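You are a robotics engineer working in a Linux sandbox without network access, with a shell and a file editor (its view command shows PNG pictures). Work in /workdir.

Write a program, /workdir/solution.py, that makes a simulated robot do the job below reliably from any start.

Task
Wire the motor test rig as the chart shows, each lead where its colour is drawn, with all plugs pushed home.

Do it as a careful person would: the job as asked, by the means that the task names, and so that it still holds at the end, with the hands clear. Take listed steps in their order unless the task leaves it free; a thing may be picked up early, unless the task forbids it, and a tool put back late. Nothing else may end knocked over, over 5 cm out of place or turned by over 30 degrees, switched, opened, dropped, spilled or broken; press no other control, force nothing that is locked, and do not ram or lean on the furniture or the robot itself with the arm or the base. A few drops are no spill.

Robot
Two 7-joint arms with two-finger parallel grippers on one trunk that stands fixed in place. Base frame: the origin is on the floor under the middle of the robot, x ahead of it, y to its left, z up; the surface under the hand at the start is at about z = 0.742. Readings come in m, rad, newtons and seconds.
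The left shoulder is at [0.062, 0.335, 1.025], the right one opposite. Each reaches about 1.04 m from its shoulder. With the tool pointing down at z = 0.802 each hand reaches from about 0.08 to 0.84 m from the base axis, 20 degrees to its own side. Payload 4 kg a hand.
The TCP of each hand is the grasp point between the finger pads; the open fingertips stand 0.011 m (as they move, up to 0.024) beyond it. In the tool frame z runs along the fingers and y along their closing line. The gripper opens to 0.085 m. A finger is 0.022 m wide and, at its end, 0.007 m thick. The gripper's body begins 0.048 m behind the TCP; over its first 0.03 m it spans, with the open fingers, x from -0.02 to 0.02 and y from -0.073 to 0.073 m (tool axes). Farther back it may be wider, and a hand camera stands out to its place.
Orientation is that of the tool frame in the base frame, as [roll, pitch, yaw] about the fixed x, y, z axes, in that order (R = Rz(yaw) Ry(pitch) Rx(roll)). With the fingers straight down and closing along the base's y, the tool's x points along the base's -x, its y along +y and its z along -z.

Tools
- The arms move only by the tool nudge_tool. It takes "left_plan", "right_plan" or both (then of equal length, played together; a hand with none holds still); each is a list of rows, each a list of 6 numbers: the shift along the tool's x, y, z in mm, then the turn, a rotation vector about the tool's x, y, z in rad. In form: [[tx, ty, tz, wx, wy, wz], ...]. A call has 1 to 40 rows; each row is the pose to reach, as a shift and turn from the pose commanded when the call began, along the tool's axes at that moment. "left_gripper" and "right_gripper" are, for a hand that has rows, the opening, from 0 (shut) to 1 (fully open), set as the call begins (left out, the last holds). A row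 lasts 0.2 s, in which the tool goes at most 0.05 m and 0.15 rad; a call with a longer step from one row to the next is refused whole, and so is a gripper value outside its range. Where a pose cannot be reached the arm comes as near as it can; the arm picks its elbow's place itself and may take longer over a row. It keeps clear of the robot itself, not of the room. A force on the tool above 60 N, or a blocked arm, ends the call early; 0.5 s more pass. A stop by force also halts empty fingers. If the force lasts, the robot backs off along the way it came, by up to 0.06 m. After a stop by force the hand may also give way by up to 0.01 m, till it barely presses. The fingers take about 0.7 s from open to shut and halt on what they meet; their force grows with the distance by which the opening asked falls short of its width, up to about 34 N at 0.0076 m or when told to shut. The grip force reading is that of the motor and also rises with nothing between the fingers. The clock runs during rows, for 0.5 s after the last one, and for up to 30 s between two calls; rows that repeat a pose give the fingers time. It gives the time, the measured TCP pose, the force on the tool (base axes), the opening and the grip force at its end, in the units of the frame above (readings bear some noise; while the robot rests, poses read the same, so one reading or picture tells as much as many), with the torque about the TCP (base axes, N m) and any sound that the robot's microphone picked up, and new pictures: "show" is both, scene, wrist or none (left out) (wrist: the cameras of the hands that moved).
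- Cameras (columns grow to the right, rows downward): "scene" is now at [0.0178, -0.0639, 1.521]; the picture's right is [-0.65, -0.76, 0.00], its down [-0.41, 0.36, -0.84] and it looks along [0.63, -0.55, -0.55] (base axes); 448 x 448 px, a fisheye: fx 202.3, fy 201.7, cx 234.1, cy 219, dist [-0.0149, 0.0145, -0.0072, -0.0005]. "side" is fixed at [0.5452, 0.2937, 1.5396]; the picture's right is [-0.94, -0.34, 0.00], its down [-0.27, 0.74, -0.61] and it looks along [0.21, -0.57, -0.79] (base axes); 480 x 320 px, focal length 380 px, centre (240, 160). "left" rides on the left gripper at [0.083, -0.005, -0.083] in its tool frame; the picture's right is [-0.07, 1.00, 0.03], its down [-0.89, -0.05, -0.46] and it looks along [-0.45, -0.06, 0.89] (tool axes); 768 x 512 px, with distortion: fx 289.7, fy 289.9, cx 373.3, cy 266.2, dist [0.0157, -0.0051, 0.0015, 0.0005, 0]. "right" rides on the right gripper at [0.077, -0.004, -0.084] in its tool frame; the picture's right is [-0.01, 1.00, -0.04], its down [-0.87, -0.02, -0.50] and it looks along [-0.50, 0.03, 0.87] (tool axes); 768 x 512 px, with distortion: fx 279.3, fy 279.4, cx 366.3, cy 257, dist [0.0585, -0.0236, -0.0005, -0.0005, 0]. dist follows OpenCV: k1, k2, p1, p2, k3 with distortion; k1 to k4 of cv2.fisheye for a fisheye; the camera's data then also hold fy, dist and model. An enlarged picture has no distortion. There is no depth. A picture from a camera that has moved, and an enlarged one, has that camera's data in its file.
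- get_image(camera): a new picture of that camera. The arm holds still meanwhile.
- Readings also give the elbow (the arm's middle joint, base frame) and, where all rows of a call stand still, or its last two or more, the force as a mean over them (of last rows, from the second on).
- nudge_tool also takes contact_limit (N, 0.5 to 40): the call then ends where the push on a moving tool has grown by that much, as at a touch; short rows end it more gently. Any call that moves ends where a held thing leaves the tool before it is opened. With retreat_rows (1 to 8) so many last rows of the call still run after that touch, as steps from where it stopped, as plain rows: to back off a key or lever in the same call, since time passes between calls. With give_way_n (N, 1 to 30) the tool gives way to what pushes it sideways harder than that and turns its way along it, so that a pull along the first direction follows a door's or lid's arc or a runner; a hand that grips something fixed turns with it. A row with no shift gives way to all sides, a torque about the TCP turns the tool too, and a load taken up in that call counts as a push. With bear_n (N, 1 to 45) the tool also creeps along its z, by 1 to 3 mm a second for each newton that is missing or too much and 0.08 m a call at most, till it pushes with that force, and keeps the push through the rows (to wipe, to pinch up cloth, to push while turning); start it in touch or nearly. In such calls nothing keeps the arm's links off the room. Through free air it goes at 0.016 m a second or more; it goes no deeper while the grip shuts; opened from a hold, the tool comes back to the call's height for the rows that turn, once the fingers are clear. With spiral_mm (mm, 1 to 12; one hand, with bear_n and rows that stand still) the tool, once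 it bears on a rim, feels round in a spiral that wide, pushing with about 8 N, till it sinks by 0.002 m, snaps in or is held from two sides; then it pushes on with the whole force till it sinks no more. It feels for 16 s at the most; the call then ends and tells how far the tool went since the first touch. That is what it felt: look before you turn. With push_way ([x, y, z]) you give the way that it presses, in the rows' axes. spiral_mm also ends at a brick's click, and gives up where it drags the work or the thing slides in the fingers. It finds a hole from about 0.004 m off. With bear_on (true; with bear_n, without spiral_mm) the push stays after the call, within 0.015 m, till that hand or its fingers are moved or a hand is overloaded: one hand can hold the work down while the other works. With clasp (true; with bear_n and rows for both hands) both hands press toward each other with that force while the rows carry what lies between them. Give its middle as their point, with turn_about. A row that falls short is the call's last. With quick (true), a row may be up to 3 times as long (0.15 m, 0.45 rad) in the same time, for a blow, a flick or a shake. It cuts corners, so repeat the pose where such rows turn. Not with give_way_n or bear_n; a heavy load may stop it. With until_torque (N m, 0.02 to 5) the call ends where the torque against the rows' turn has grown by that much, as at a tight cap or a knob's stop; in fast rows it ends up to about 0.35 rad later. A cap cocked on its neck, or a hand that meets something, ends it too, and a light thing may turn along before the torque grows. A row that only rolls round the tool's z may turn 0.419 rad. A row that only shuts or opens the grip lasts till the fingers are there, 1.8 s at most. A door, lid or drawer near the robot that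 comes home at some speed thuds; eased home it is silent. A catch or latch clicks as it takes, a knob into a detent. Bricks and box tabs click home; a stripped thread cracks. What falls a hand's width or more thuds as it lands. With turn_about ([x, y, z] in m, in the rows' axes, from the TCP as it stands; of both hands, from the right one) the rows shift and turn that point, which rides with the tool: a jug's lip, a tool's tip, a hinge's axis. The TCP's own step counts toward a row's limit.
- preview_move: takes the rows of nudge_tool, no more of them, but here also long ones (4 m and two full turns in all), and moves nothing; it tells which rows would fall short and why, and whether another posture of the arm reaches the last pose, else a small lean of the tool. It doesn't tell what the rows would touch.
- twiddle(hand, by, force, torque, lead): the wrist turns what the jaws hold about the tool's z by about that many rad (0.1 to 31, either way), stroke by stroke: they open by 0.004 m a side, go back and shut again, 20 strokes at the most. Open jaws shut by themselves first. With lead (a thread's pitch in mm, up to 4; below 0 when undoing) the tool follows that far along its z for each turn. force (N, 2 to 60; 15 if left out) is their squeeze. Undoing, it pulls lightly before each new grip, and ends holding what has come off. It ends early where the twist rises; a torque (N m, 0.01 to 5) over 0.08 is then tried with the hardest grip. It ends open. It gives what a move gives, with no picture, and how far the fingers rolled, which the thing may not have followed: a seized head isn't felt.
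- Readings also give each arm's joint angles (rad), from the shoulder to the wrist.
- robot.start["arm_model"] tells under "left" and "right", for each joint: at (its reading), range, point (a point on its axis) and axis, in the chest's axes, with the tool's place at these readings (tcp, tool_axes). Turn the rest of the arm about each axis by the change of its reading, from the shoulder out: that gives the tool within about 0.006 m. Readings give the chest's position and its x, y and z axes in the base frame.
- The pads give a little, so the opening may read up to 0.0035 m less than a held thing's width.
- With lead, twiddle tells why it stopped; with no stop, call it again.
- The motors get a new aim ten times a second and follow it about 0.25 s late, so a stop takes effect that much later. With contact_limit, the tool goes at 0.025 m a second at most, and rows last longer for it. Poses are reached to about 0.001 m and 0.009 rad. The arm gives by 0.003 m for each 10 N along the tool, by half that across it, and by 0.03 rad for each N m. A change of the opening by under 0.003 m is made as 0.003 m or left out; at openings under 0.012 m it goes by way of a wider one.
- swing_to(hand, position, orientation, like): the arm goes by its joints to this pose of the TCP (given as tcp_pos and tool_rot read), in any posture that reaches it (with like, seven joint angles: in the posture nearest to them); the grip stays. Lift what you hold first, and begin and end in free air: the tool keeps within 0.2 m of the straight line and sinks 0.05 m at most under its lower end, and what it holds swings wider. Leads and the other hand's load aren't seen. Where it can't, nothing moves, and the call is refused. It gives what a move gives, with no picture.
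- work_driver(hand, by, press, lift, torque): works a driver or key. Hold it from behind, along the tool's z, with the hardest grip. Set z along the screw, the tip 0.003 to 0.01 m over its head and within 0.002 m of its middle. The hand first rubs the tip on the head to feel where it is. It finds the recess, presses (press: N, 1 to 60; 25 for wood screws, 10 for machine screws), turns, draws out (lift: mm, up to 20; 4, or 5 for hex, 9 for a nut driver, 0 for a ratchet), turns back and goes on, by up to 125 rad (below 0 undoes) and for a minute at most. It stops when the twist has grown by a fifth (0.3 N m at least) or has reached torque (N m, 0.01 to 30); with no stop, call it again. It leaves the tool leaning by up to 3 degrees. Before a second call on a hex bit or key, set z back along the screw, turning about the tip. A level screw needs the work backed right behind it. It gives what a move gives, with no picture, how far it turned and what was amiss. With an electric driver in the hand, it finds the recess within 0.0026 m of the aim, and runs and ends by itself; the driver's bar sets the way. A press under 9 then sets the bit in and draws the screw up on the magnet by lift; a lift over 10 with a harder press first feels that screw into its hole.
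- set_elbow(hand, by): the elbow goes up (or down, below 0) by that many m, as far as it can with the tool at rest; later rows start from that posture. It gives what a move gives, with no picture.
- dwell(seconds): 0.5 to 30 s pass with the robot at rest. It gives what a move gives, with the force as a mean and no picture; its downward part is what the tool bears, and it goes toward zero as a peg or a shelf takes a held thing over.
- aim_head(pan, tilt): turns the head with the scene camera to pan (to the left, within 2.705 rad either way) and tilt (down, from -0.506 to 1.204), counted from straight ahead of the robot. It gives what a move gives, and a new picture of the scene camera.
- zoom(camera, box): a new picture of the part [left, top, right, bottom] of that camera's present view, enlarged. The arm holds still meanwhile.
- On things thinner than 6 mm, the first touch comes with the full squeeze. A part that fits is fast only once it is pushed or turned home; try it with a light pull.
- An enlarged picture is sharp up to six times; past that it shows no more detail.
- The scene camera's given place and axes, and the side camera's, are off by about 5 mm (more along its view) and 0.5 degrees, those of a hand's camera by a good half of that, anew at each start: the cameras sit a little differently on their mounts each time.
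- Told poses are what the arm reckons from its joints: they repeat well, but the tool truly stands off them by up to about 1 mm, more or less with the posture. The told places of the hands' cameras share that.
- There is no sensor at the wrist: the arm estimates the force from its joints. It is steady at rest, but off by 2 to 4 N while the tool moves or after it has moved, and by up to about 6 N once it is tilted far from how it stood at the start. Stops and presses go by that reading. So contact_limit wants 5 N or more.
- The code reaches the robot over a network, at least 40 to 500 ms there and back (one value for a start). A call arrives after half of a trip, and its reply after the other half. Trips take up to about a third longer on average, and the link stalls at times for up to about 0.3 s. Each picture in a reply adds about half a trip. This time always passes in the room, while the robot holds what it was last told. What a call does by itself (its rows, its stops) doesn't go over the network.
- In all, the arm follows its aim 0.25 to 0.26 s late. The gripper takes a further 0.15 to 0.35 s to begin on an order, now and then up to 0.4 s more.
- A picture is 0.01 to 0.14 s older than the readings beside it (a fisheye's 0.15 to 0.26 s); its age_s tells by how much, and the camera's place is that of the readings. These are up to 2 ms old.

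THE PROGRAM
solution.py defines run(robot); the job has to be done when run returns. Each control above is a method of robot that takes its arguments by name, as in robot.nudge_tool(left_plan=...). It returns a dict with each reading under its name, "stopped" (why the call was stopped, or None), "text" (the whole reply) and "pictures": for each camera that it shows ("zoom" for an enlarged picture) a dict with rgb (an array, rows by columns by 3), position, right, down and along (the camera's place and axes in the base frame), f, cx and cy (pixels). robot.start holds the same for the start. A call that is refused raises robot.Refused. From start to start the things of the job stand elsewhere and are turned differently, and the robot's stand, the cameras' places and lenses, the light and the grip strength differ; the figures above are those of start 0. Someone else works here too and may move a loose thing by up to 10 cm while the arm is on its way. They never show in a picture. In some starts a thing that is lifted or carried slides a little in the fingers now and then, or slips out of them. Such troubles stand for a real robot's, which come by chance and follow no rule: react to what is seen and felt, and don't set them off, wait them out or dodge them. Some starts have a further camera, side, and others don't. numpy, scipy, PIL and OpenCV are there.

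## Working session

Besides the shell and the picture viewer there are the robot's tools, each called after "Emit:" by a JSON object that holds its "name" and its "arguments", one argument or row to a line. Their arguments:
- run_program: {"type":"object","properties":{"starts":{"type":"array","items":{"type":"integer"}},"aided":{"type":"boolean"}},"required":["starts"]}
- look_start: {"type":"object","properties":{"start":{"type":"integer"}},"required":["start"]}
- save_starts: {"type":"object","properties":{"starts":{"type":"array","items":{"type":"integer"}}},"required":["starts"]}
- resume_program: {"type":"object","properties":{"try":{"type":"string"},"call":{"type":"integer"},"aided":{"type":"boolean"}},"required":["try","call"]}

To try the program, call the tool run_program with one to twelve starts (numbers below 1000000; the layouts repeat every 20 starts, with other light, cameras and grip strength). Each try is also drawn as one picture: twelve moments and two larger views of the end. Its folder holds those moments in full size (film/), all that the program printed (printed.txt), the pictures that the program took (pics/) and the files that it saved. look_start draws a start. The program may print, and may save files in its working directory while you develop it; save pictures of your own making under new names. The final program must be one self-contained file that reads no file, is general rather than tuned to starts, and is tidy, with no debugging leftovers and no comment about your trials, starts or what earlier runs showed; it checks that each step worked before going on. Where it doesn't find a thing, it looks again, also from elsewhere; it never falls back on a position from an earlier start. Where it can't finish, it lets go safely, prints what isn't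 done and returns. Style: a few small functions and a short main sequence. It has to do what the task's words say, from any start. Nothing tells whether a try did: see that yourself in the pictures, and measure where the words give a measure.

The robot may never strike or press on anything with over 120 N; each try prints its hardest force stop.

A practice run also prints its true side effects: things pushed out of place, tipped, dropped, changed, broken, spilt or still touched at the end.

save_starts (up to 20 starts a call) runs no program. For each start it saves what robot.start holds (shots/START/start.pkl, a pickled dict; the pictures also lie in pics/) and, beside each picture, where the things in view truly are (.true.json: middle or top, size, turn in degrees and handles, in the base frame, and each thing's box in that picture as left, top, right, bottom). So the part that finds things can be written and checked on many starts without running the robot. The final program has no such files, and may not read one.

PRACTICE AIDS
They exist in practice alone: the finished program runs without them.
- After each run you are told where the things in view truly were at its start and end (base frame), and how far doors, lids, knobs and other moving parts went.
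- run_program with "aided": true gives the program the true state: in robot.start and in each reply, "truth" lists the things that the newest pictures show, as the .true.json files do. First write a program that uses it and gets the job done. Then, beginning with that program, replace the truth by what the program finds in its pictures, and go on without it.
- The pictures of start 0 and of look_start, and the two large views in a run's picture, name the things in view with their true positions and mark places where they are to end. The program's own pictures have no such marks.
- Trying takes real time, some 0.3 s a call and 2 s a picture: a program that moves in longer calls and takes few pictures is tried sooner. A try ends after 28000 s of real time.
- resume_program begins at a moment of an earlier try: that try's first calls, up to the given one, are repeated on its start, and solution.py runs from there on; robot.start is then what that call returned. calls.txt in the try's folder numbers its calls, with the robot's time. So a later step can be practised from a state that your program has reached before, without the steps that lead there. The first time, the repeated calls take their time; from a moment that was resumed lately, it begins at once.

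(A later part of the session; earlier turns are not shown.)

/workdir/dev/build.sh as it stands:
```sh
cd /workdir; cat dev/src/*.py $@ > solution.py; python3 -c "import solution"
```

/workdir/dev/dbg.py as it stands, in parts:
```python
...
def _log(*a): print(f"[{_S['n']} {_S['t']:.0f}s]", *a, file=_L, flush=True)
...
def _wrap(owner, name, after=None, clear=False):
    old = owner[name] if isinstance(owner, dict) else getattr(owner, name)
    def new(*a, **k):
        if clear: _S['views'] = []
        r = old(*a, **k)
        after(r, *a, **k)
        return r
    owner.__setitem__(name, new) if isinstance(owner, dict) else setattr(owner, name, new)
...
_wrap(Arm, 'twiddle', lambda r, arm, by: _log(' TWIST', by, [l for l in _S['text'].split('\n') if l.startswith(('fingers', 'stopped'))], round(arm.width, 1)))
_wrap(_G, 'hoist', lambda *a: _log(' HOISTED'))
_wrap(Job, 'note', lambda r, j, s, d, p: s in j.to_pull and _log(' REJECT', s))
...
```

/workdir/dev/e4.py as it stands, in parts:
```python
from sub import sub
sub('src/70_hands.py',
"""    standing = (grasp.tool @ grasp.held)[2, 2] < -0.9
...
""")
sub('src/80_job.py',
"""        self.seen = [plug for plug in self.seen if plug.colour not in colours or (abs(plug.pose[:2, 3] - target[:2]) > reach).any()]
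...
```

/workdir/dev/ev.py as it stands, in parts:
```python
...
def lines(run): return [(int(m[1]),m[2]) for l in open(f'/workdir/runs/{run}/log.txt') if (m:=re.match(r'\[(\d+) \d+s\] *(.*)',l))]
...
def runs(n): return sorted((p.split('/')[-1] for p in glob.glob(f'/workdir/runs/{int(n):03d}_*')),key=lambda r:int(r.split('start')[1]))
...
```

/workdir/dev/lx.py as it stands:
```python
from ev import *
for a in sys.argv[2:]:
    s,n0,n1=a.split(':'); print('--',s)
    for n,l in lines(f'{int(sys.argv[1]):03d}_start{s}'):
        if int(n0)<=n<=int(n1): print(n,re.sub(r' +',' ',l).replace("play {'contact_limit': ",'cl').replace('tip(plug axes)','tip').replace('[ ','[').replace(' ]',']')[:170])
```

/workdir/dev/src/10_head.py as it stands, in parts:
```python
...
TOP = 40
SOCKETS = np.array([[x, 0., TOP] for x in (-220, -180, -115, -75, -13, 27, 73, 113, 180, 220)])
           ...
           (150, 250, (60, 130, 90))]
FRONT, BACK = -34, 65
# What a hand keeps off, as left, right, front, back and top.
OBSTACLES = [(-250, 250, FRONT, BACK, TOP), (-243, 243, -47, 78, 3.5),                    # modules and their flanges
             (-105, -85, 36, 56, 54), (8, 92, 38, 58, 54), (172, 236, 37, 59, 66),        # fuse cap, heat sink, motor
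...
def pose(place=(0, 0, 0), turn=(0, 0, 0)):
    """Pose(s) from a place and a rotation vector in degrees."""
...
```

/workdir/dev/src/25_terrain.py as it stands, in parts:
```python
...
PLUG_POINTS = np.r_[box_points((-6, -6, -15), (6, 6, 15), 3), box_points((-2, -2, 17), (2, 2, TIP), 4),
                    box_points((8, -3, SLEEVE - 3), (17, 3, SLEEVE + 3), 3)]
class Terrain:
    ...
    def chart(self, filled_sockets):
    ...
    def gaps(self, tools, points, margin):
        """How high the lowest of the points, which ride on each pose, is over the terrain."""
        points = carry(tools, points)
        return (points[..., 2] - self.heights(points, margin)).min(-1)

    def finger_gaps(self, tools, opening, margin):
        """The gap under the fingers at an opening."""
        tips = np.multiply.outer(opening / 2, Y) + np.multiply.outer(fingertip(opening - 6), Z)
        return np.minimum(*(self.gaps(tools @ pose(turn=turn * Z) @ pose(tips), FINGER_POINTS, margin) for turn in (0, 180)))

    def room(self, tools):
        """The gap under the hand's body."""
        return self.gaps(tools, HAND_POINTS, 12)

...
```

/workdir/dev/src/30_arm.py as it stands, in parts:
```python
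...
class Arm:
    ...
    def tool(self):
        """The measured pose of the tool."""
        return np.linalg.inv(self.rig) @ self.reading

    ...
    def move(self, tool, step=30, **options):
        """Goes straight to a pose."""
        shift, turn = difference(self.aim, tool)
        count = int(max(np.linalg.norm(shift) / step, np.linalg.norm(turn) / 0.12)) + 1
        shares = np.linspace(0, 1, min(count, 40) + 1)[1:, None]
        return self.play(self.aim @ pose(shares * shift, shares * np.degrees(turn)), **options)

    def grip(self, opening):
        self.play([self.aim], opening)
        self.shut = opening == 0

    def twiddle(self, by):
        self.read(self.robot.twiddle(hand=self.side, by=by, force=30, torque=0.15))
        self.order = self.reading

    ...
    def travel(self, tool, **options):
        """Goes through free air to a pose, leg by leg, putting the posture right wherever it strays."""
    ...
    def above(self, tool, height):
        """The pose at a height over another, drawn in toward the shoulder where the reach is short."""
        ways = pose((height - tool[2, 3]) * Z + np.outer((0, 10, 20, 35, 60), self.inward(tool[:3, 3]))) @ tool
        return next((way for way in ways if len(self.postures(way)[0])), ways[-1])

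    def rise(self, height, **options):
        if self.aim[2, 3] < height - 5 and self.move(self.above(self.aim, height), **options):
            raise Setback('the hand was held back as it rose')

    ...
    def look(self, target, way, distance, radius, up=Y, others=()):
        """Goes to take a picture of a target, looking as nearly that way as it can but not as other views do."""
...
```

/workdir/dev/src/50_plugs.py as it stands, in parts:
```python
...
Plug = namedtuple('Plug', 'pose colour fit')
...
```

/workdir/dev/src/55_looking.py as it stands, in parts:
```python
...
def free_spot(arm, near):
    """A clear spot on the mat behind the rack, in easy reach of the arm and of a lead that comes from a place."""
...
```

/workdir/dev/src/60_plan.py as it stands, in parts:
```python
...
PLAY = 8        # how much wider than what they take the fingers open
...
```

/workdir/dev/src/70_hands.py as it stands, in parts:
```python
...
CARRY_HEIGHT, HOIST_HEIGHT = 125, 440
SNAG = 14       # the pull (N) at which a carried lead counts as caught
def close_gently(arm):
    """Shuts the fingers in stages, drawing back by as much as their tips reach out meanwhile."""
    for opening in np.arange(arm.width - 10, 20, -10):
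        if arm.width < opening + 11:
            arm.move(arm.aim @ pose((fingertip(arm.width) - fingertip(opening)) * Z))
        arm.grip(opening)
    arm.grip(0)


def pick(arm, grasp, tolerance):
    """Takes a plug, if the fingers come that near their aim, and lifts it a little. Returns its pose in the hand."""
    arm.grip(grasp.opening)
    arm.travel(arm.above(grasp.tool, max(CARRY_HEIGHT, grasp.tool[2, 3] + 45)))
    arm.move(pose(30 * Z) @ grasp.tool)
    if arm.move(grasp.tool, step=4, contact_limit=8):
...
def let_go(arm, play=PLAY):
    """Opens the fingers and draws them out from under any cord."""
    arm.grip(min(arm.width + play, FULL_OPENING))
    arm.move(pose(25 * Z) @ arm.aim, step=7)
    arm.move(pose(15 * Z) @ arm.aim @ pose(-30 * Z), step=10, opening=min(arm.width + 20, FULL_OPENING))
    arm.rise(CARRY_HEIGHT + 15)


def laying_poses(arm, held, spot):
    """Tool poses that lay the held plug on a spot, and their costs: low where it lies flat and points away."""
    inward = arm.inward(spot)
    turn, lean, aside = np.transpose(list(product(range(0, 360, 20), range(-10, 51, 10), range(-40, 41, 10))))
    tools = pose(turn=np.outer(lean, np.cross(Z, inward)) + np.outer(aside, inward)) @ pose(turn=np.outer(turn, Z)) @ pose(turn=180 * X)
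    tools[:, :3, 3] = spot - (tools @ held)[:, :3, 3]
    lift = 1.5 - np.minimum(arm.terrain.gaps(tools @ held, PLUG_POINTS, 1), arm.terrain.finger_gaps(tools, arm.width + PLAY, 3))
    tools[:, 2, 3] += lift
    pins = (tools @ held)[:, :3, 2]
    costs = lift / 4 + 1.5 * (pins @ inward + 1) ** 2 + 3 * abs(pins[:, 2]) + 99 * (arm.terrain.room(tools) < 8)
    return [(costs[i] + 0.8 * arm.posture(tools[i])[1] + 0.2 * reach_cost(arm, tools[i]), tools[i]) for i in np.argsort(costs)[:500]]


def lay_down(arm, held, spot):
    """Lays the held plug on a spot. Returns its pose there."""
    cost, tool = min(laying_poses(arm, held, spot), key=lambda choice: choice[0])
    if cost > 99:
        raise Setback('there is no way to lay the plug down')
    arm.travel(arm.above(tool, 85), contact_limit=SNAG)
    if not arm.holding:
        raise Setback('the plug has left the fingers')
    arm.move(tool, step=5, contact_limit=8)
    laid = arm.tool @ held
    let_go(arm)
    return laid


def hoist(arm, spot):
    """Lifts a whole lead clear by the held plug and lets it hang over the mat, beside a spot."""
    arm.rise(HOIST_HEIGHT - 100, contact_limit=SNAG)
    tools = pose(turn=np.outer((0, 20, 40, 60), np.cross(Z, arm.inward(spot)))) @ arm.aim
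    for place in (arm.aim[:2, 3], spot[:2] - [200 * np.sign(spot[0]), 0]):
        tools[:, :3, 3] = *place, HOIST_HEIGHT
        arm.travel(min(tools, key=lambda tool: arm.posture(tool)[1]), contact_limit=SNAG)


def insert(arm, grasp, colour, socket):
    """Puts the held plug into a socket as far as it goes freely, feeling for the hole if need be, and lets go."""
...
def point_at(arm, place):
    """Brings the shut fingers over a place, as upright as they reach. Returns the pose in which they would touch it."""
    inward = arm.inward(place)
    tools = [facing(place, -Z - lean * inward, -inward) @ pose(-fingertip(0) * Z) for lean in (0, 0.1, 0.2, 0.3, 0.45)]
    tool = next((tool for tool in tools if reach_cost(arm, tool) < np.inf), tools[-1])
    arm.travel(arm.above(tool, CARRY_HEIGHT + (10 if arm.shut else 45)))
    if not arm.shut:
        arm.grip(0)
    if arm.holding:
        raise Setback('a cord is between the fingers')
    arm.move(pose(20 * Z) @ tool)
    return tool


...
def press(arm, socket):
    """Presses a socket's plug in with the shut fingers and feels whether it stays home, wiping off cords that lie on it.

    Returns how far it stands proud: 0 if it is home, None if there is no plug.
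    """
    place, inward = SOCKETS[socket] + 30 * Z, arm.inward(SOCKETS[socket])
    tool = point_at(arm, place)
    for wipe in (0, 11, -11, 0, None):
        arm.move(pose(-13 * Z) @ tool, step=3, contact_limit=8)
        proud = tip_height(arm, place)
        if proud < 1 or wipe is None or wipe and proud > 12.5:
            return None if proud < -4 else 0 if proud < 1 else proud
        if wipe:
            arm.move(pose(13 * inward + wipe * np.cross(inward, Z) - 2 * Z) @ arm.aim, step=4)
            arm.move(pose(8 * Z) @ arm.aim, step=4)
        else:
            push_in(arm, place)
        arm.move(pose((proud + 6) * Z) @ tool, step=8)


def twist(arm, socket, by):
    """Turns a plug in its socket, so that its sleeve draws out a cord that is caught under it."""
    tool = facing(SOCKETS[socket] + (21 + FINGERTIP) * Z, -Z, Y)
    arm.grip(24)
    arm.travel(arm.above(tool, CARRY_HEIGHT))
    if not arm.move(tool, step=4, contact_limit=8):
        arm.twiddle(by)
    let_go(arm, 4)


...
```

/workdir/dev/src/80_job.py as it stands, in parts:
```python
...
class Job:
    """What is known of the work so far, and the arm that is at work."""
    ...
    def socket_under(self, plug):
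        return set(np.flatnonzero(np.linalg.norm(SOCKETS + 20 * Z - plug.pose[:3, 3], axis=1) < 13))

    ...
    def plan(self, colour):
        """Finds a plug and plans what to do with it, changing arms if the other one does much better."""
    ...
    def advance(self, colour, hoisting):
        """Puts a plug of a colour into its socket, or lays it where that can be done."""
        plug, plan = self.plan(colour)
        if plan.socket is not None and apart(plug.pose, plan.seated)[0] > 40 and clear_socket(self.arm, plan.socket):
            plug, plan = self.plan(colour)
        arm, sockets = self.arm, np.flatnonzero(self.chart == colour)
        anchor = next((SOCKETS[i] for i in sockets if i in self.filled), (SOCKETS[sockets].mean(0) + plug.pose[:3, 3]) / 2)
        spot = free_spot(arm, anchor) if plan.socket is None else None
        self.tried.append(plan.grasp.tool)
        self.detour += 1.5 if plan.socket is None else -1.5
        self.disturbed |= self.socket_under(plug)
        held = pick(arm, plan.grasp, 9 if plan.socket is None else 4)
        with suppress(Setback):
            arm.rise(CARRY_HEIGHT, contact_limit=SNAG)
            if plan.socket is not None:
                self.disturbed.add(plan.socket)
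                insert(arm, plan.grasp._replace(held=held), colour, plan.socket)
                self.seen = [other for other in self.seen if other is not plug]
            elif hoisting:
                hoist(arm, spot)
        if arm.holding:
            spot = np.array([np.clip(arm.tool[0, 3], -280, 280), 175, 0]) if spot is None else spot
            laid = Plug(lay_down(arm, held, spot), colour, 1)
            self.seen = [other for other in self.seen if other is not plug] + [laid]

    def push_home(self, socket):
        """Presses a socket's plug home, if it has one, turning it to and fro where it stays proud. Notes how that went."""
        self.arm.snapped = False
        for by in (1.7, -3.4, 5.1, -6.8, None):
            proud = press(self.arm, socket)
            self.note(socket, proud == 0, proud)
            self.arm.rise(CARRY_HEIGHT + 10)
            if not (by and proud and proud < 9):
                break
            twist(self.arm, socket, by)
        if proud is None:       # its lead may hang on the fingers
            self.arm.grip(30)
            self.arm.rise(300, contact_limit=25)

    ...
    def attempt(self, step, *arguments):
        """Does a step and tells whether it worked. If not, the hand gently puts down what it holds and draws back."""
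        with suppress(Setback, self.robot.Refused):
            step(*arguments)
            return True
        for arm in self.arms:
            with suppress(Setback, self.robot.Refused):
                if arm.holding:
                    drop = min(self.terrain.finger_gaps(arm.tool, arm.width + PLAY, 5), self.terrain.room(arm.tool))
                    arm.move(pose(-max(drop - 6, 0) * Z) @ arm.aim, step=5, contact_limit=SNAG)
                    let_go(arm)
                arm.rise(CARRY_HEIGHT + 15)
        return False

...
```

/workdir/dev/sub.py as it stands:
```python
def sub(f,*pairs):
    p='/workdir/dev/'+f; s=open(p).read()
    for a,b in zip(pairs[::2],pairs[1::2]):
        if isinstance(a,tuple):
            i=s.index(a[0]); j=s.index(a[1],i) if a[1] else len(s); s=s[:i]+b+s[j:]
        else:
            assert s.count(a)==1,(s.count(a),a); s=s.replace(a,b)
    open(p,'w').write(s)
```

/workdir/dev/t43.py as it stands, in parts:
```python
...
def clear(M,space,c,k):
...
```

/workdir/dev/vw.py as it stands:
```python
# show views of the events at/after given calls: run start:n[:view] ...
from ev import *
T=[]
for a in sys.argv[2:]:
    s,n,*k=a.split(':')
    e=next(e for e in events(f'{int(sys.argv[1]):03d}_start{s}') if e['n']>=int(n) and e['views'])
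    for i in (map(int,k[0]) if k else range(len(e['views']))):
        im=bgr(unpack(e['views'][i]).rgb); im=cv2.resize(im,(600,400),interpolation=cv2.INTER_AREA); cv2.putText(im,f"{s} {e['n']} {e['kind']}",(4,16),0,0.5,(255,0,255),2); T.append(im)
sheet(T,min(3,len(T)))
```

```bash
cd /workdir/dev; python3 - <<'E'
from sub import sub
sub('src/10_head.py',
"FRONT, BACK = -34, 65\n",
"FRONT, BACK = -34, 65\nLEDGES = np.array([[-22, 45, TOP], [118, 45, TOP]])     # where its top has room for a loose plug\n")
sub('src/70_hands.py',
"None if proud < -4 else","None if proud < -2 else",
"""def laying_poses(""",
'''def withdraw(arm):
    """Gently puts down what the hand holds, right where it is, and lifts the hand clear."""
    if arm.holding:
        drop = min(arm.terrain.finger_gaps(arm.tool, arm.width + PLAY, 5), arm.terrain.room(arm.tool))
        arm.move(pose(-max(drop - 6, 0) * Z) @ arm.aim, step=5, contact_limit=SNAG)
        let_go(arm)
    arm.rise(CARRY_HEIGHT + 15)


def laying_poses(''',
"arm.travel(arm.above(tool, 85), contact_limit=SNAG)","arm.travel(arm.above(tool, spot[2] + 85), contact_limit=SNAG)",
"""def hoist(""",
'''def put_aside(arm, held, spots):
    """Lays the held plug on a spot or, where cords hold it back, nearer to the sockets. Returns where it was left."""
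    place = arm.tool[:3, 3]
    for spot in [*spots, np.clip(place, (-280, 170, 0), (280, 170, 0)), LEDGES[abs(LEDGES - place)[:, 0].argmin()]]:
        if arm.holding:
            with suppress(Setback):
                return lay_down(arm, held, spot)
    left = arm.tool @ held
    withdraw(arm)
    return pose(-arm.terrain.gaps(left, PLUG_POINTS, 1) * Z) @ left


def hoist(''')
sub('src/80_job.py',
("        spot = free_spot(arm, anchor) if","    def push_home"),
'''        spots = [free_spot(arm, anchor)] if plan.socket is None else []
        self.tried.append(plan.grasp.tool)
        self.detour += 1.5 if spots else -1.5
        self.disturbed |= self.socket_under(plug)
        held = pick(arm, plan.grasp, 9 if spots else 4)
        self.seen = [other for other in self.seen if other is not plug]
        with suppress(Setback):
            arm.rise(CARRY_HEIGHT, contact_limit=SNAG)
            if not spots:
                self.disturbed.add(plan.socket)
                return insert(arm, plan.grasp._replace(held=held), colour, plan.socket)
            if hoisting:
                hoist(arm, spots[0])
        self.seen.append(Plug(put_aside(arm, held, spots), colour, 1))

''',
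("                if arm.holding:\n                    drop","        return False"),
"                withdraw(arm)\n")
sub('dbg.py',"_wrap(_G, 'hoist',","_wrap(_G, 'put_aside', lambda r, *a: _log(' left', r[:3, 3]))\n_wrap(_G, 'hoist',")
E
sed -n '/def advance/,/def push_home/p;/def attempt/,/def try_plug/p' src/80_job.py
```

```text
    def advance(self, colour, hoisting):
        """Puts a plug of a colour into its socket, or lays it where that can be done."""
        plug, plan = self.plan(colour)
        if plan.socket is not None and apart(plug.pose, plan.seated)[0] > 40 and clear_socket(self.arm, plan.socket):
            plug, plan = self.plan(colour)
        arm, sockets = self.arm, np.flatnonzero(self.chart == colour)
        anchor = next((SOCKETS[i] for i in sockets if i in self.filled), (SOCKETS[sockets].mean(0) + plug.pose[:3, 3]) / 2)
        spots = [free_spot(arm, anchor)] if plan.socket is None else []
        self.tried.append(plan.grasp.tool)
        self.detour += 1.5 if spots else -1.5
        self.disturbed |= self.socket_under(plug)
        held = pick(arm, plan.grasp, 9 if spots else 4)
        self.seen = [other for other in self.seen if other is not plug]
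        with suppress(Setback):
            arm.rise(CARRY_HEIGHT, contact_limit=SNAG)
            if not spots:
                self.disturbed.add(plan.socket)
                return insert(arm, plan.grasp._replace(held=held), colour, plan.socket)
            if hoisting:
                hoist(arm, spots[0])
        self.seen.append(Plug(put_aside(arm, held, spots), colour, 1))

    def push_home(self, socket):
    def attempt(self, step, *arguments):
        """Does a step and tells whether it worked. If not, the hand gently puts down what it holds and draws back."""
        with suppress(Setback, self.robot.Refused):
            step(*arguments)
            return True
        for arm in self.arms:
            with suppress(Setback, self.robot.Refused):
                withdraw(arm)
        return False

    def try_plug(self, colour, hoisting=False):
```

```bash
cd /workdir/dev; cat > x1.py <<'E'
_S['cap'] = 1500
free_spot = lambda arm, near: LEDGES[abs(LEDGES - near)[:, 0].argmin()]
_plan = Job.plan
def _plan2(job, colour):
    if not job.tried: job.detour = -3
    elif job.detour < 0: job.detour = 6.5
    return _plan(job, colour)
Job.plan = _plan2
_pr = Job.priority
Job.priority = lambda job, c: _pr(job, c) + (c == 4) * 5 * (len(job.filled) > 1)
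E
cd ..; sh dev/build.sh dev/dbg.py dev/x1.py
```

```text
(no output)
```

Emit:
{"name": "run_program", "arguments": {
  "starts": [307,314,217,216]
}}

```text
start 307: the program ran to its end; ended at 1532 s after 807 calls; force stops 0; side effects: none; picture: runs/030_start307/film.png
truly, at the start (base frame, m): black lead middle [0.69, -0.101, 0.745]; black plug middle [0.623, 0.018, 0.738], turned 171.0 degrees; black plug middle [0.687, -0.208, 0.741], turned -113.0 degrees; red lead middle [0.724, -0.035, 0.738]; red plug middle [0.701, 0.039, 0.738], turned 137.0 degrees; red plug middle [0.761, -0.152, 0.738], turned -147.0 degrees; orange lead middle [0.695, -0.432, 0.741]; orange plug middle [0.682, -0.533, 0.739], turned 176.0 degrees; orange plug middle [0.641, -0.443, 0.739], turned 59.0 degrees; yellow lead middle [0.7, -0.483, 0.741]; yellow plug middle [0.646, -0.513, 0.738], turned -67.0 degrees; yellow plug middle [0.669, -0.585, 0.738], turned -110.0 degrees; blue lead middle [0.715, -0.469, 0.745]; blue plug middle [0.743, -0.423, 0.738], turned 116.0 degrees; blue plug middle [0.652, -0.548, 0.738], turned 154.0 degrees; knurled nut middle [0.554, 0.181, 0.74], turned -44.0 degrees
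truly, at the end (base frame, m): black lead middle [0.646, -0.145, 0.77]; black plug middle [0.589, -0.039, 0.778], turned -139.0 degrees; black plug middle [0.572, -0.243, 0.779], turned -99.0 degrees; red lead middle [0.603, -0.082, 0.794]; red plug middle [0.585, -0.073, 0.778], turned -50.0 degrees; red plug middle [0.581, -0.141, 0.778], turned -97.0 degrees; orange lead middle [0.571, -0.269, 0.794]; orange plug middle [0.568, -0.283, 0.779], turned -99.0 degrees; orange plug middle [0.577, -0.182, 0.783], turned -105.0 degrees; yellow lead middle [0.613, -0.407, 0.775]; yellow plug middle [0.642, -0.412, 0.744], turned 18.0 degrees; yellow plug middle [0.674, -0.505, 0.743], turned -37.0 degrees; blue lead middle [0.532, -0.343, 0.782]; blue plug middle [0.56, -0.366, 0.779], turned -56.0 degrees; blue plug middle [0.475, -0.428, 0.738], turned 20.0 degrees
TIME [0, 1, 2, 4, 5, 7, 9]
sim 1532 real 2300 cpu 194

start 314: the program ran to its end; ended at 1527 s after 799 calls; force stops 1, the hardest at 80 N; side effects: none; picture: runs/030_start314/film.png
truly, at the start (base frame, m): black lead middle [0.761, -0.23, 0.752]; black plug middle [0.77, -0.163, 0.753], turned 91.0 degrees; black plug middle [0.662, -0.305, 0.757], turned 89.0 degrees; red lead middle [0.824, -0.234, 0.752]; red plug middle [0.801, -0.084, 0.753], turned 149.0 degrees; red plug middle [0.796, -0.326, 0.754], turned 97.0 degrees; orange lead middle [0.678, -0.368, 0.759]; orange plug middle [0.659, -0.246, 0.758], turned -100.0 degrees; orange plug middle [0.632, -0.485, 0.757], turned 88.0 degrees; yellow lead middle [0.648, -0.593, 0.76]; yellow plug middle [0.619, -0.576, 0.753], turned 18.0 degrees; yellow plug middle [0.641, -0.662, 0.753], turned -138.0 degrees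; blue lead middle [0.743, -0.571, 0.754]; blue plug middle [0.674, -0.565, 0.755], turned -22.0 degrees; blue plug middle [0.79, -0.58, 0.756], turned 152.0 degrees; knurled nut middle [0.594, 0.018, 0.754], turned -119.0 degrees
truly, at the end (base frame, m): black lead middle [0.624, -0.261, 0.798]; black plug middle [0.57, -0.357, 0.793], turned -81.0 degrees; black plug middle [0.601, -0.154, 0.793], turned -102.0 degrees; red lead middle [0.699, -0.239, 0.773]; red plug middle [0.75, -0.152, 0.754], turned 71.0 degrees; red plug middle [0.736, -0.331, 0.753], turned -150.0 degrees; orange lead middle [0.677, -0.321, 0.772]; orange plug middle [0.658, -0.439, 0.755], turned 153.0 degrees; yellow lead middle [0.654, -0.591, 0.759]; yellow plug middle [0.623, -0.576, 0.753], turned -177.0 degrees; yellow plug middle [0.643, -0.66, 0.753], turned -135.0 degrees; blue lead middle [0.573, -0.558, 0.786]; blue plug middle [0.529, -0.591, 0.797], turned 141.0 degrees; blue plug middle [0.672, -0.536, 0.763], turned -47.0 degrees
TIME [0, 4]
sim 1526 real 1890 cpu 115

start 217: the program ran to its end; ended at 1520 s after 786 calls; force stops 1, the hardest at 60 N; side effects: none; picture: runs/030_start217/film.png
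truly, at the start (base frame, m): black lead middle [0.771, -0.097, 0.767]; black plug middle [0.731, -0.162, 0.755], turned -9.0 degrees; black plug middle [0.714, -0.071, 0.756], turned 107.0 degrees; red lead middle [0.72, -0.28, 0.754]; red plug middle [0.634, -0.366, 0.758], turned -4.0 degrees; red plug middle [0.721, -0.28, 0.755], turned -122.0 degrees; orange lead middle [0.705, -0.242, 0.764]; orange plug middle [0.664, -0.168, 0.756], turned -54.0 degrees; orange plug middle [0.663, -0.246, 0.756], turned 169.0 degrees; yellow lead middle [0.784, -0.509, 0.763]; yellow plug middle [0.705, -0.47, 0.755], turned -45.0 degrees; yellow plug middle [0.698, -0.514, 0.755], turned -16.0 degrees; blue lead middle [0.712, -0.552, 0.756]; blue plug middle [0.642, -0.543, 0.755], turned 154.0 degrees; blue plug middle [0.668, -0.619, 0.755], turned -145.0 degrees; square pillar middle [0.756, 0.046, 0.816], turned -34.0 degrees
truly, at the end (base frame, m): black lead middle [0.607, -0.2, 0.793]; black plug middle [0.563, -0.306, 0.795], turned -125.0 degrees; black plug middle [0.579, -0.098, 0.795], turned -106.0 degrees; red lead middle [0.602, -0.241, 0.806]; red plug middle [0.57, -0.205, 0.795], turned -135.0 degrees; red plug middle [0.576, -0.138, 0.795], turned -113.0 degrees; orange lead middle [0.674, -0.34, 0.783]; orange plug middle [0.615, -0.302, 0.799], turned 79.0 degrees; orange plug middle [0.706, -0.31, 0.775], turned 4.0 degrees; yellow lead middle [0.606, -0.478, 0.799]; yellow plug middle [0.548, -0.499, 0.795], turned -153.0 degrees; yellow plug middle [0.557, -0.388, 0.795], turned -70.0 degrees; blue lead middle [0.604, -0.462, 0.799]; blue plug middle [0.547, -0.537, 0.795], turned -103.0 degrees; blue plug middle [0.554, -0.431, 0.795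], turned -128.0 degrees
TIME [0, 1, 2, 4, 6, 7, 8, 9]
sim 1520 real 2079 cpu 173

start 216: the program ran to its end; ended at 1512 s after 704 calls; force stops 0; side effects: none; picture: runs/030_start216/film.png
truly, at the start (base frame, m): black lead middle [0.737, -0.249, 0.764]; black plug middle [0.707, -0.251, 0.753], turned -170.0 degrees; black plug middle [0.723, -0.289, 0.751], turned 161.0 degrees; red lead middle [0.738, -0.262, 0.754]; red plug middle [0.719, -0.349, 0.751], turned 166.0 degrees; red plug middle [0.729, -0.192, 0.754], turned 32.0 degrees; orange lead middle [0.803, -0.169, 0.756]; orange plug middle [0.825, -0.269, 0.751], turned 140.0 degrees; orange plug middle [0.871, -0.046, 0.751], turned -8.0 degrees; yellow lead middle [0.792, -0.512, 0.748]; yellow plug middle [0.692, -0.48, 0.754], turned 176.0 degrees; yellow plug middle [0.757, -0.615, 0.752], turned 156.0 degrees; blue lead middle [0.736, -0.576, 0.751]; blue plug middle [0.739, -0.477, 0.773], turned -93.0 degrees; blue plug middle [0.641, -0.56, 0.751], turned 83.0 degrees; knurled nut middle [0.618, 0.156, 0.752], turned -62.0 degrees
truly, at the end (base frame, m): black lead middle [0.735, -0.263, 0.777]; black plug middle [0.682, -0.267, 0.791], turned 131.0 degrees; black plug middle [0.719, -0.293, 0.751], turned 157.0 degrees; red lead middle [0.733, -0.257, 0.754]; red plug middle [0.717, -0.348, 0.751], turned 176.0 degrees; red plug middle [0.726, -0.186, 0.752], turned 9.0 degrees; orange lead middle [0.674, -0.299, 0.8]; orange plug middle [0.623, -0.325, 0.791], turned -143.0 degrees; orange plug middle [0.63, -0.22, 0.791], turned -97.0 degrees; yellow lead middle [0.766, -0.495, 0.755]; yellow plug middle [0.692, -0.48, 0.754], turned 176.0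 degrees; yellow plug middle [0.702, -0.509, 0.759], turned 54.0 degrees; blue lead middle [0.677, -0.475, 0.792]; blue plug middle [0.614, -0.512, 0.791], turned -41.0 degrees; blue plug middle [0.621, -0.408, 0.791], turned -93.0 degrees
TIME [3, 5, 7, 9]
sim 1512 real 1803 cpu 292
```

```bash
cd /workdir/dev; python3 - <<'E'
from ev import *
for r in runs(30):
    o=[]
    for n,l in lines(r):
        if l.startswith('INSPECT'): o.append(f"\n {n} {l.split()[2]} {l.split()[3]} "+str(np.int_(np.array(l.split('[')[1].split(']')[0].split(),float))).replace('  ',' '))
        if l.startswith('plan'): o.append('R' if 'None' in l else 'D'+l.split()[1])
        if l.startswith('SURVEY'): o.append('s')
        if l.startswith('SETBACK'): o.append('!'+'.'.join(l.split('<')[0].split()[-2:]))
        if l.startswith(('laid','left')): o.append(l[:4]+l.split('[')[1].split()[1][:3])
        if l.startswith('PRESS'): o.append('P'+':'.join(l.split()[1:3]))
        if 'passed its' in l: o.append('FORCE')
        if 'pop' in l: o.append('pop')
        if l.startswith('CORD'): o.append('c')
    print(r,*o)
E
grep "passed its" ../runs/030*/log.txt | cut -c1-200
```

```text
030_start216 s s s 
 111 blue 1.19 [175 122 36] R laid44. left44. 
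 144 blue 1.05 [266 33  6] R laid45. left45. 
 167 blue 0.66 [116 46 46] D3.2 P7:0 
 213 blue 1.03 [89 96 8] R !the.plug 
 229 blue 1.06 [90 96 8] D9.2 !has.slipped left85. P9:None 
 252 blue 0.97 [95 95 7] D9.0 !the.fingers 
 271 blue 1.03 [95 95 8] R laid45. left45. 
 290 blue 0.33 [118 44 49] D3.1 P9:0 
 339 orange 1.24 [-251 238  6] R laid43. left43. 
 367 orange 1.31 [-23 51 49] D2.8 P3:0 
 413 orange 1.12 [-20 207  5] R laid44. left44. 
 438 orange 1.31 [-5 39 47] D2.0 P5:0 s s s s s 
 533 black 0.24 [-38 86  8] R !the.plug s s s s 
 597 black 0.32 [-36 83  7] R !the.plug s s s s s s 
 678 black 0.27 [-40 83  7] R laid44. left44. !SETBACK.end
030_start217 s s s 
 113 blue 1.24 [289 122  5] R laid45. left45. 
 131 blue 1.16 [229 99  4] D4.1 P9:0 
 176 blue 0.59 [121 43 51] R laid44. left44. 
 197 blue 0.51 [113 44 52] D4.6 P7:0 
 245 black 0.86 [-247 132  8] R !the.plug 
 262 black 0.91 [-247 135  7] D4.9 P0:0 
 310 black 0.82 [-168 148  4] R laid44. left44. 
 330 black 0.88 [-22 43 45] D2.1 P4:0 
 375 yellow 1.39 [177 149  5] R !the.plug 
 403 yellow 1.35 [133 159  5] D2.7 P8:0 
 447 yellow 0.92 [176 137 14] R laid44. left44. 
 471 yellow 1.29 [117 45 54] D1.6 P6:0 
 516 red 1.30 [34 77 9] R laid44. left44. 
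 539 red 1.28 [-18 45 51] D2.4 P2:0 
 586 red 0.97 [-46 147  4] R FORCE laid45. left45. 
 608 red 1.01 [-28 51 50] D3.0 P1:0 
 654 orange 1.15 [-156  59  47] R laid43. left43. 
 679 orange 1.29 [-24 43 49] D8.6 c 
 701 orange 0.96 [-23 85  9] R laid44. left44. 
 721 orange 0.98 [-20 44 47] D6.6 !the.fingers laid168 left168 P3:None 
 758 orange 0.91 [-87 81  7] R laid44. left44. !SETBACK.end
030_start307 s s s 
 116 black 0.69 [-58 125  7] R laid45. left45. 
 140 black 0.83 [-23 45 46] D1.9 P4:0 s s s 
 205 black 0.47 [-273  81  5] R laid45. left45. 
 227 black 0.43 [-21 49 51] D4.2 P0:0 
 276 blue 1.19 [293 114  5] R laid44. left44. 
 295 blue 0.69 [118 43 45] D1.7 P9:0 
 343 blue 0.77 [138 152  7] R laid44. left44. 
 365 blue 0.52 [118 45 47] D2.6 P7:0 
 418 red 1.14 [-84 198  4] R laid45. left45. 
 442 red 1.18 [-18 47 49] D3.3 P2:0 s 
 493 red 0.94 [-224  31  47] R laid44. left44. 
 512 red 0.77 [-20 48 46] D4.0 !a.pose laid170 left170 P1:None 
 563 red 0.72 [-53 146  8] D6.0 !the.plug 
 580 red 0.87 [-65 149  6] D4.8 !the.plug 
 599 red 0.95 [-70 160  5] D4.0 P1:0 
 656 orange 1.04 [192 130  8] R laid46. left46. 
 679 orange 1.27 [116 45 53] D4.6 P5:0 
 727 orange 0.84 [152 96  6] R !its.way !its.way laid47. left47. !a.pose pop 
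 773 orange 1.05 [125 24 67] D6.0 !SETBACK.end
030_start314 s s s 
 116 black 0.88 [-229 164  5] R laid45. left45. 
 144 black 0.80 [-25 49 45] D1.9 P4:0 
 190 black 0.46 [-85 91  8] R laid47. left47. 
 212 black 0.60 [-28 46 51] D2.4 P0:0 
 262 blue 0.86 [178 147  6] R laid44. left44. 
 288 blue 0.56 [118 44 45] D1.8 FORCE P9:1.9 P9:2.3 P9:4.9 P9:4.9 P9:5.3 
 515 blue 1.00 [220  0 60] R pop laid45. left45. P9:None 
 550 blue 0.52 [146 30 47] D3.4 P9:2.8 P9:2.6 P9:5.0 P9:4.5 P9:4.8 
 788 blue 1.00 [220  0 59] R !SETBACK.end
../runs/030_start217/log.txt:[593 1167s]   play {} the force on the tool passed its limit at 60 N (the readings are from after the   at [-51.4 147.1  31.7] d [ 0.  -0.   3.7] F [-0.   0.4  5.2] w 12.1
../runs/030_start314/log.txt:[332 682s]   play {} the force on the tool passed its limit at 80 N (the readings are from after the   at [219.3  -2.   96.3] d [-0.1  2.7 22.7] F [ 0.6 -0.3 -0.3] w 0.0
```

```bash
cd /workdir/dev; python3 lx.py 30 314:288:333 | cut -c1-140; python3 vw.py 30 314:262:0 314:288:0 314:305 314:309 314:515 314:550:0 314:570 314:788
```

```text
-- 314
288 scan [119. 45. 48.] blue 0.56 | yellow 0.35 | orange 0.19
288 INSPECT right blue 0.56 at [118.8 44.9 45.7] pin [-0.9 0.5 -0.] sl [-0.5 -0.9 0.] moved 2
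288 plan 1.8 grasp 0.8 o20 sq1 slant -81.0 z [-0.1 0.1 -1.] socket 9 [0.5 0.9]
297 picked w 12.0 miss [0.1 0. -1.] F [-0.6 -0.7 -0.9]
299 in hand 0.50 d [-1. -0.5 0.4] tip [-0.5 -0.6 1.] slant -81.0 -80.4 w 12.0
300 swing [1. 0.] [1. -0.2 0.8 0.9 -0.3 -0.4 -0.3] hold
305 in hand 0.57 d [0. 0.9 0.7] tip [0.9 -0.8 0.1] slant -80.4 -80.1 w 12.0
307 cl7} TOUCH at [238.6 -5.4 84.3] d [-0.8 0.2 10.8] F [1.7 3.6 -0.6] w 12.0
308 play {'bear_n': 16, 'spiral_mm': 3} SANK at [240.6 -7. 76.5] d [1.9 -1.5 -7.8] F [1.5 3.2 -0.1] w 12.0
313 swing [1. 0.] [-0.4 -0.1 -0.1 1.1 -0.2 -0.2 1.] 
319 cl8} TOUCH at [220.6 0.4 99.6] d [0.6 0.4 18.8] F [0.4 0.2 1.9] w 0.0
332 heard: snap
332 play {} the force on the tool passed its limit at 80 N (the readings are from after the at [219.3 -2. 96.3] d [-0.1 2.7 22.7] F [0.6 -0.
332 pushed 2.4 F -0.3 in 0 True
```

View /workdir/view/a.png

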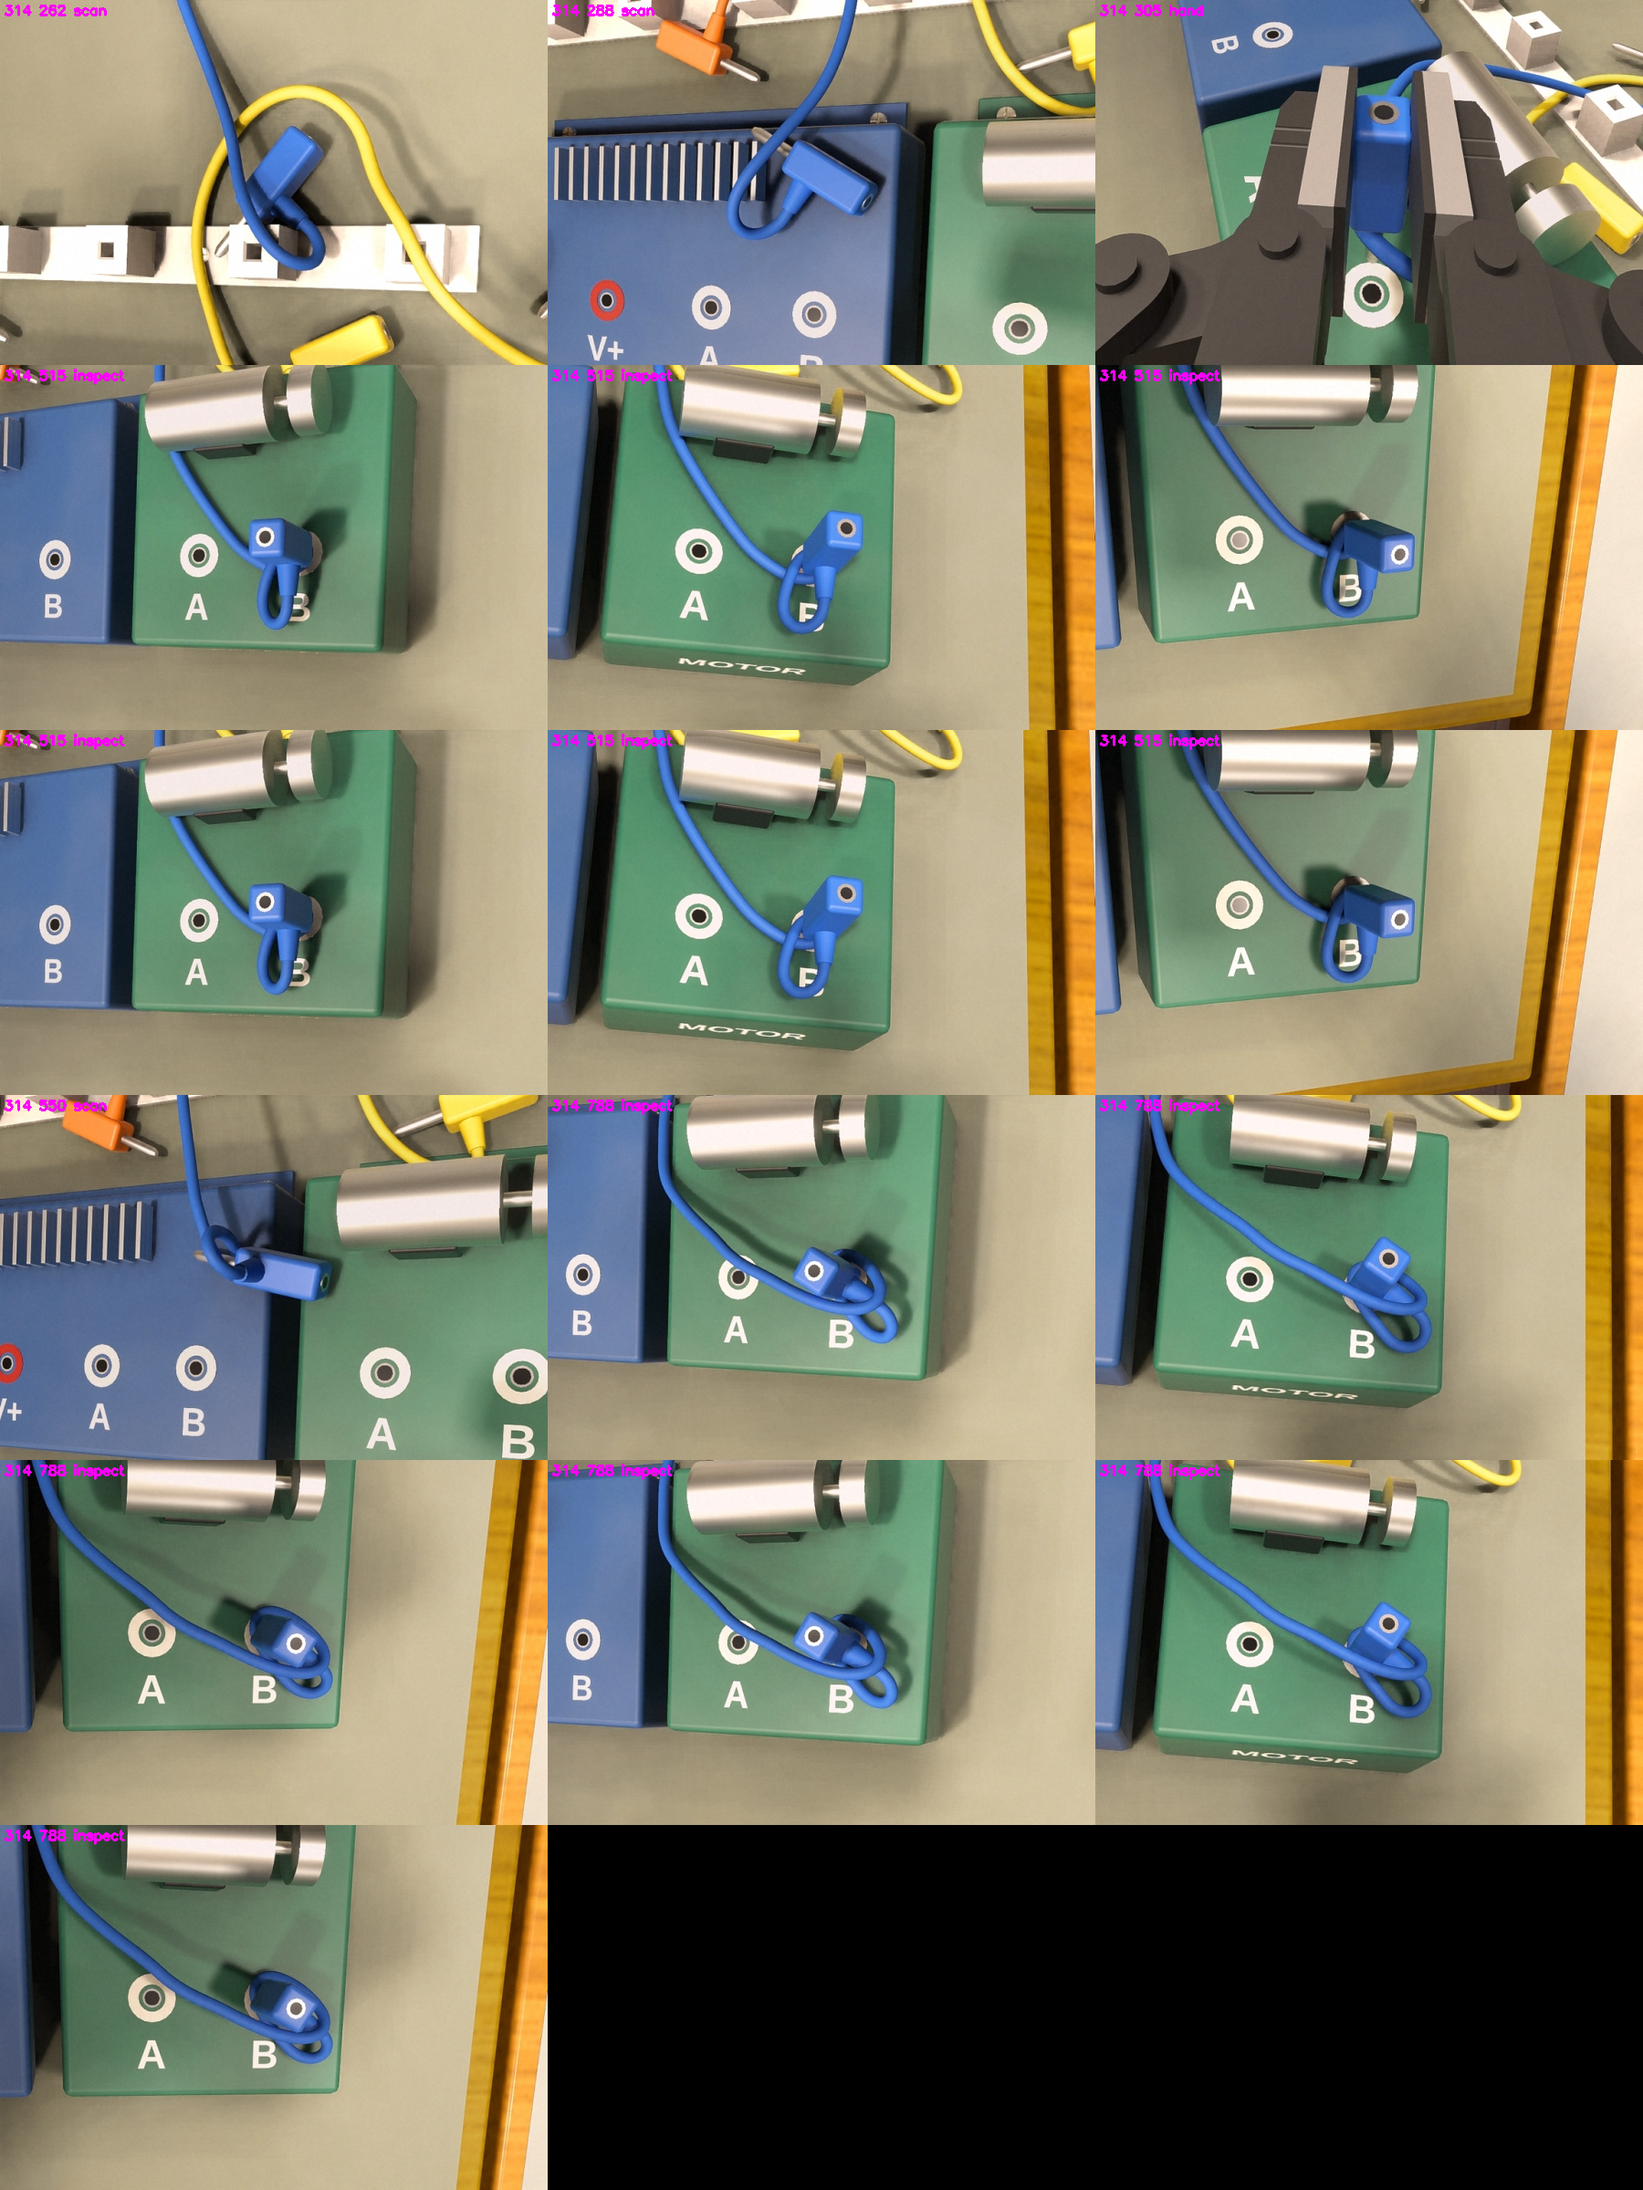

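```bash
cd /workdir/dev; python3 - <<'E'
from sub import sub
sub('src/70_hands.py',
'''    """Turns a plug in its socket, so that''','''    """Loosens a plug and turns it in its socket, so that''',
"""        arm.twiddle(by)
""",
"""        arm.grip(0)
        for lift in range(6, 20, 2):
            if arm.tool[2, 3] < tool[2, 3] + 4:
                arm.move(pose(lift * Z) @ tool, step=1.5)
        arm.move(pose(5 * Z) @ tool, step=2)
        arm.twiddle(by)
        arm.snapped = False
""")
E
cat > b7.py <<'E'
def test(job):
    arm = job.arm; arm.shut = True; job.filled = set(FILLED); job.terrain.chart(job.filled); T = []
    def snap(t):
        arm.rise(140)
        v = arm.look(SOCKETS[SOCK] + 10 * Z, 0.1 * Y - Z, 210, 50)
        im = np.ascontiguousarray(cv2.resize(v.rgb, (375, 250))[:, 40:335, ::-1]); cv2.putText(im, t, (3, 15), 0, 0.5, (255, 0, 255), 2); T.append(im); cv2.imwrite('seq.png', np.hstack(T))
    snap('start'); old = twist
    globals()['twist'] = lambda a, s, by: (old(a, s, SIGN * by), snap(str(SIGN * by)))
    _wrap(Arm, 'move', lambda r, arm, t, step=0, **k: step in (1.5, 2) and _log('  mv', round(t[2, 3], 1), round(arm.tool[2, 3], 1), arm.push, round(arm.width, 1)))
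    job.push_home(SOCK)
    raise TimeoutError
E
cat > mk7.sh <<'E'
(echo "SOCK, FILLED, SIGN = $2, $3, $4"; cat b7.py) > /tmp/b.py; python3 mkres.py $1 /tmp/b.py
E
sh mk7.sh 030_start314 9 "{0,4}" 1
```

```text
(no output)
```

Emit:
{"name": "resume_program", "arguments": {
  "try": "030_start314",
  "call": 333
}}

```text
start 314: the program ran to its end; ended at 720 s after 11 calls; force stops 0; side effects: none; picture: runs/031_start314/film.png
truly, at the start (base frame, m): black lead middle [0.761, -0.23, 0.752]; black plug middle [0.77, -0.163, 0.753], turned 91.0 degrees; black plug middle [0.662, -0.305, 0.757], turned 89.0 degrees; red lead middle [0.824, -0.234, 0.752]; red plug middle [0.801, -0.084, 0.753], turned 149.0 degrees; red plug middle [0.796, -0.326, 0.754], turned 97.0 degrees; orange lead middle [0.678, -0.368, 0.759]; orange plug middle [0.659, -0.246, 0.758], turned -100.0 degrees; orange plug middle [0.632, -0.485, 0.757], turned 88.0 degrees; yellow lead middle [0.648, -0.593, 0.76]; yellow plug middle [0.619, -0.576, 0.753], turned 18.0 degrees; yellow plug middle [0.641, -0.662, 0.753], turned -138.0 degrees; blue lead middle [0.743, -0.571, 0.754]; blue plug middle [0.674, -0.565, 0.755], turned -22.0 degrees; blue plug middle [0.79, -0.58, 0.756], turned 152.0 degrees; knurled nut middle [0.594, 0.018, 0.754], turned -119.0 degrees
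truly, at the end (base frame, m): black lead middle [0.632, -0.267, 0.797]; black plug middle [0.57, -0.357, 0.793], turned -84.0 degrees; black plug middle [0.597, -0.159, 0.806], turned -118.0 degrees; red lead middle [0.713, -0.268, 0.766]; red plug middle [0.765, -0.182, 0.753], turned 114.0 degrees; red plug middle [0.748, -0.342, 0.753], turned -142.0 degrees; orange lead middle [0.676, -0.352, 0.763]; orange plug middle [0.661, -0.244, 0.754], turned 108.0 degrees; orange plug middle [0.633, -0.466, 0.756], turned 135.0 degrees; yellow lead middle [0.648, -0.593, 0.76]; yellow plug middle [0.619, -0.576, 0.753], turned 18.0 degrees; yellow plug middle [0.641, -0.662, 0.753], turned -138.0 degrees; blue lead middle [0.743, -0.571, 0.754]; blue plug middle [0.674, -0.565, 0.755], turned -22.0 degrees; blue plug middle [0.79, -0.58, 0.756], turned 152.0 degrees
TIME [0, 4]
sim 720 real 15 cpu 1
```

```bash
cd /workdir/dev; sh mk7.sh 029_start307 0 "()" 1
```

```text
(no output)
```

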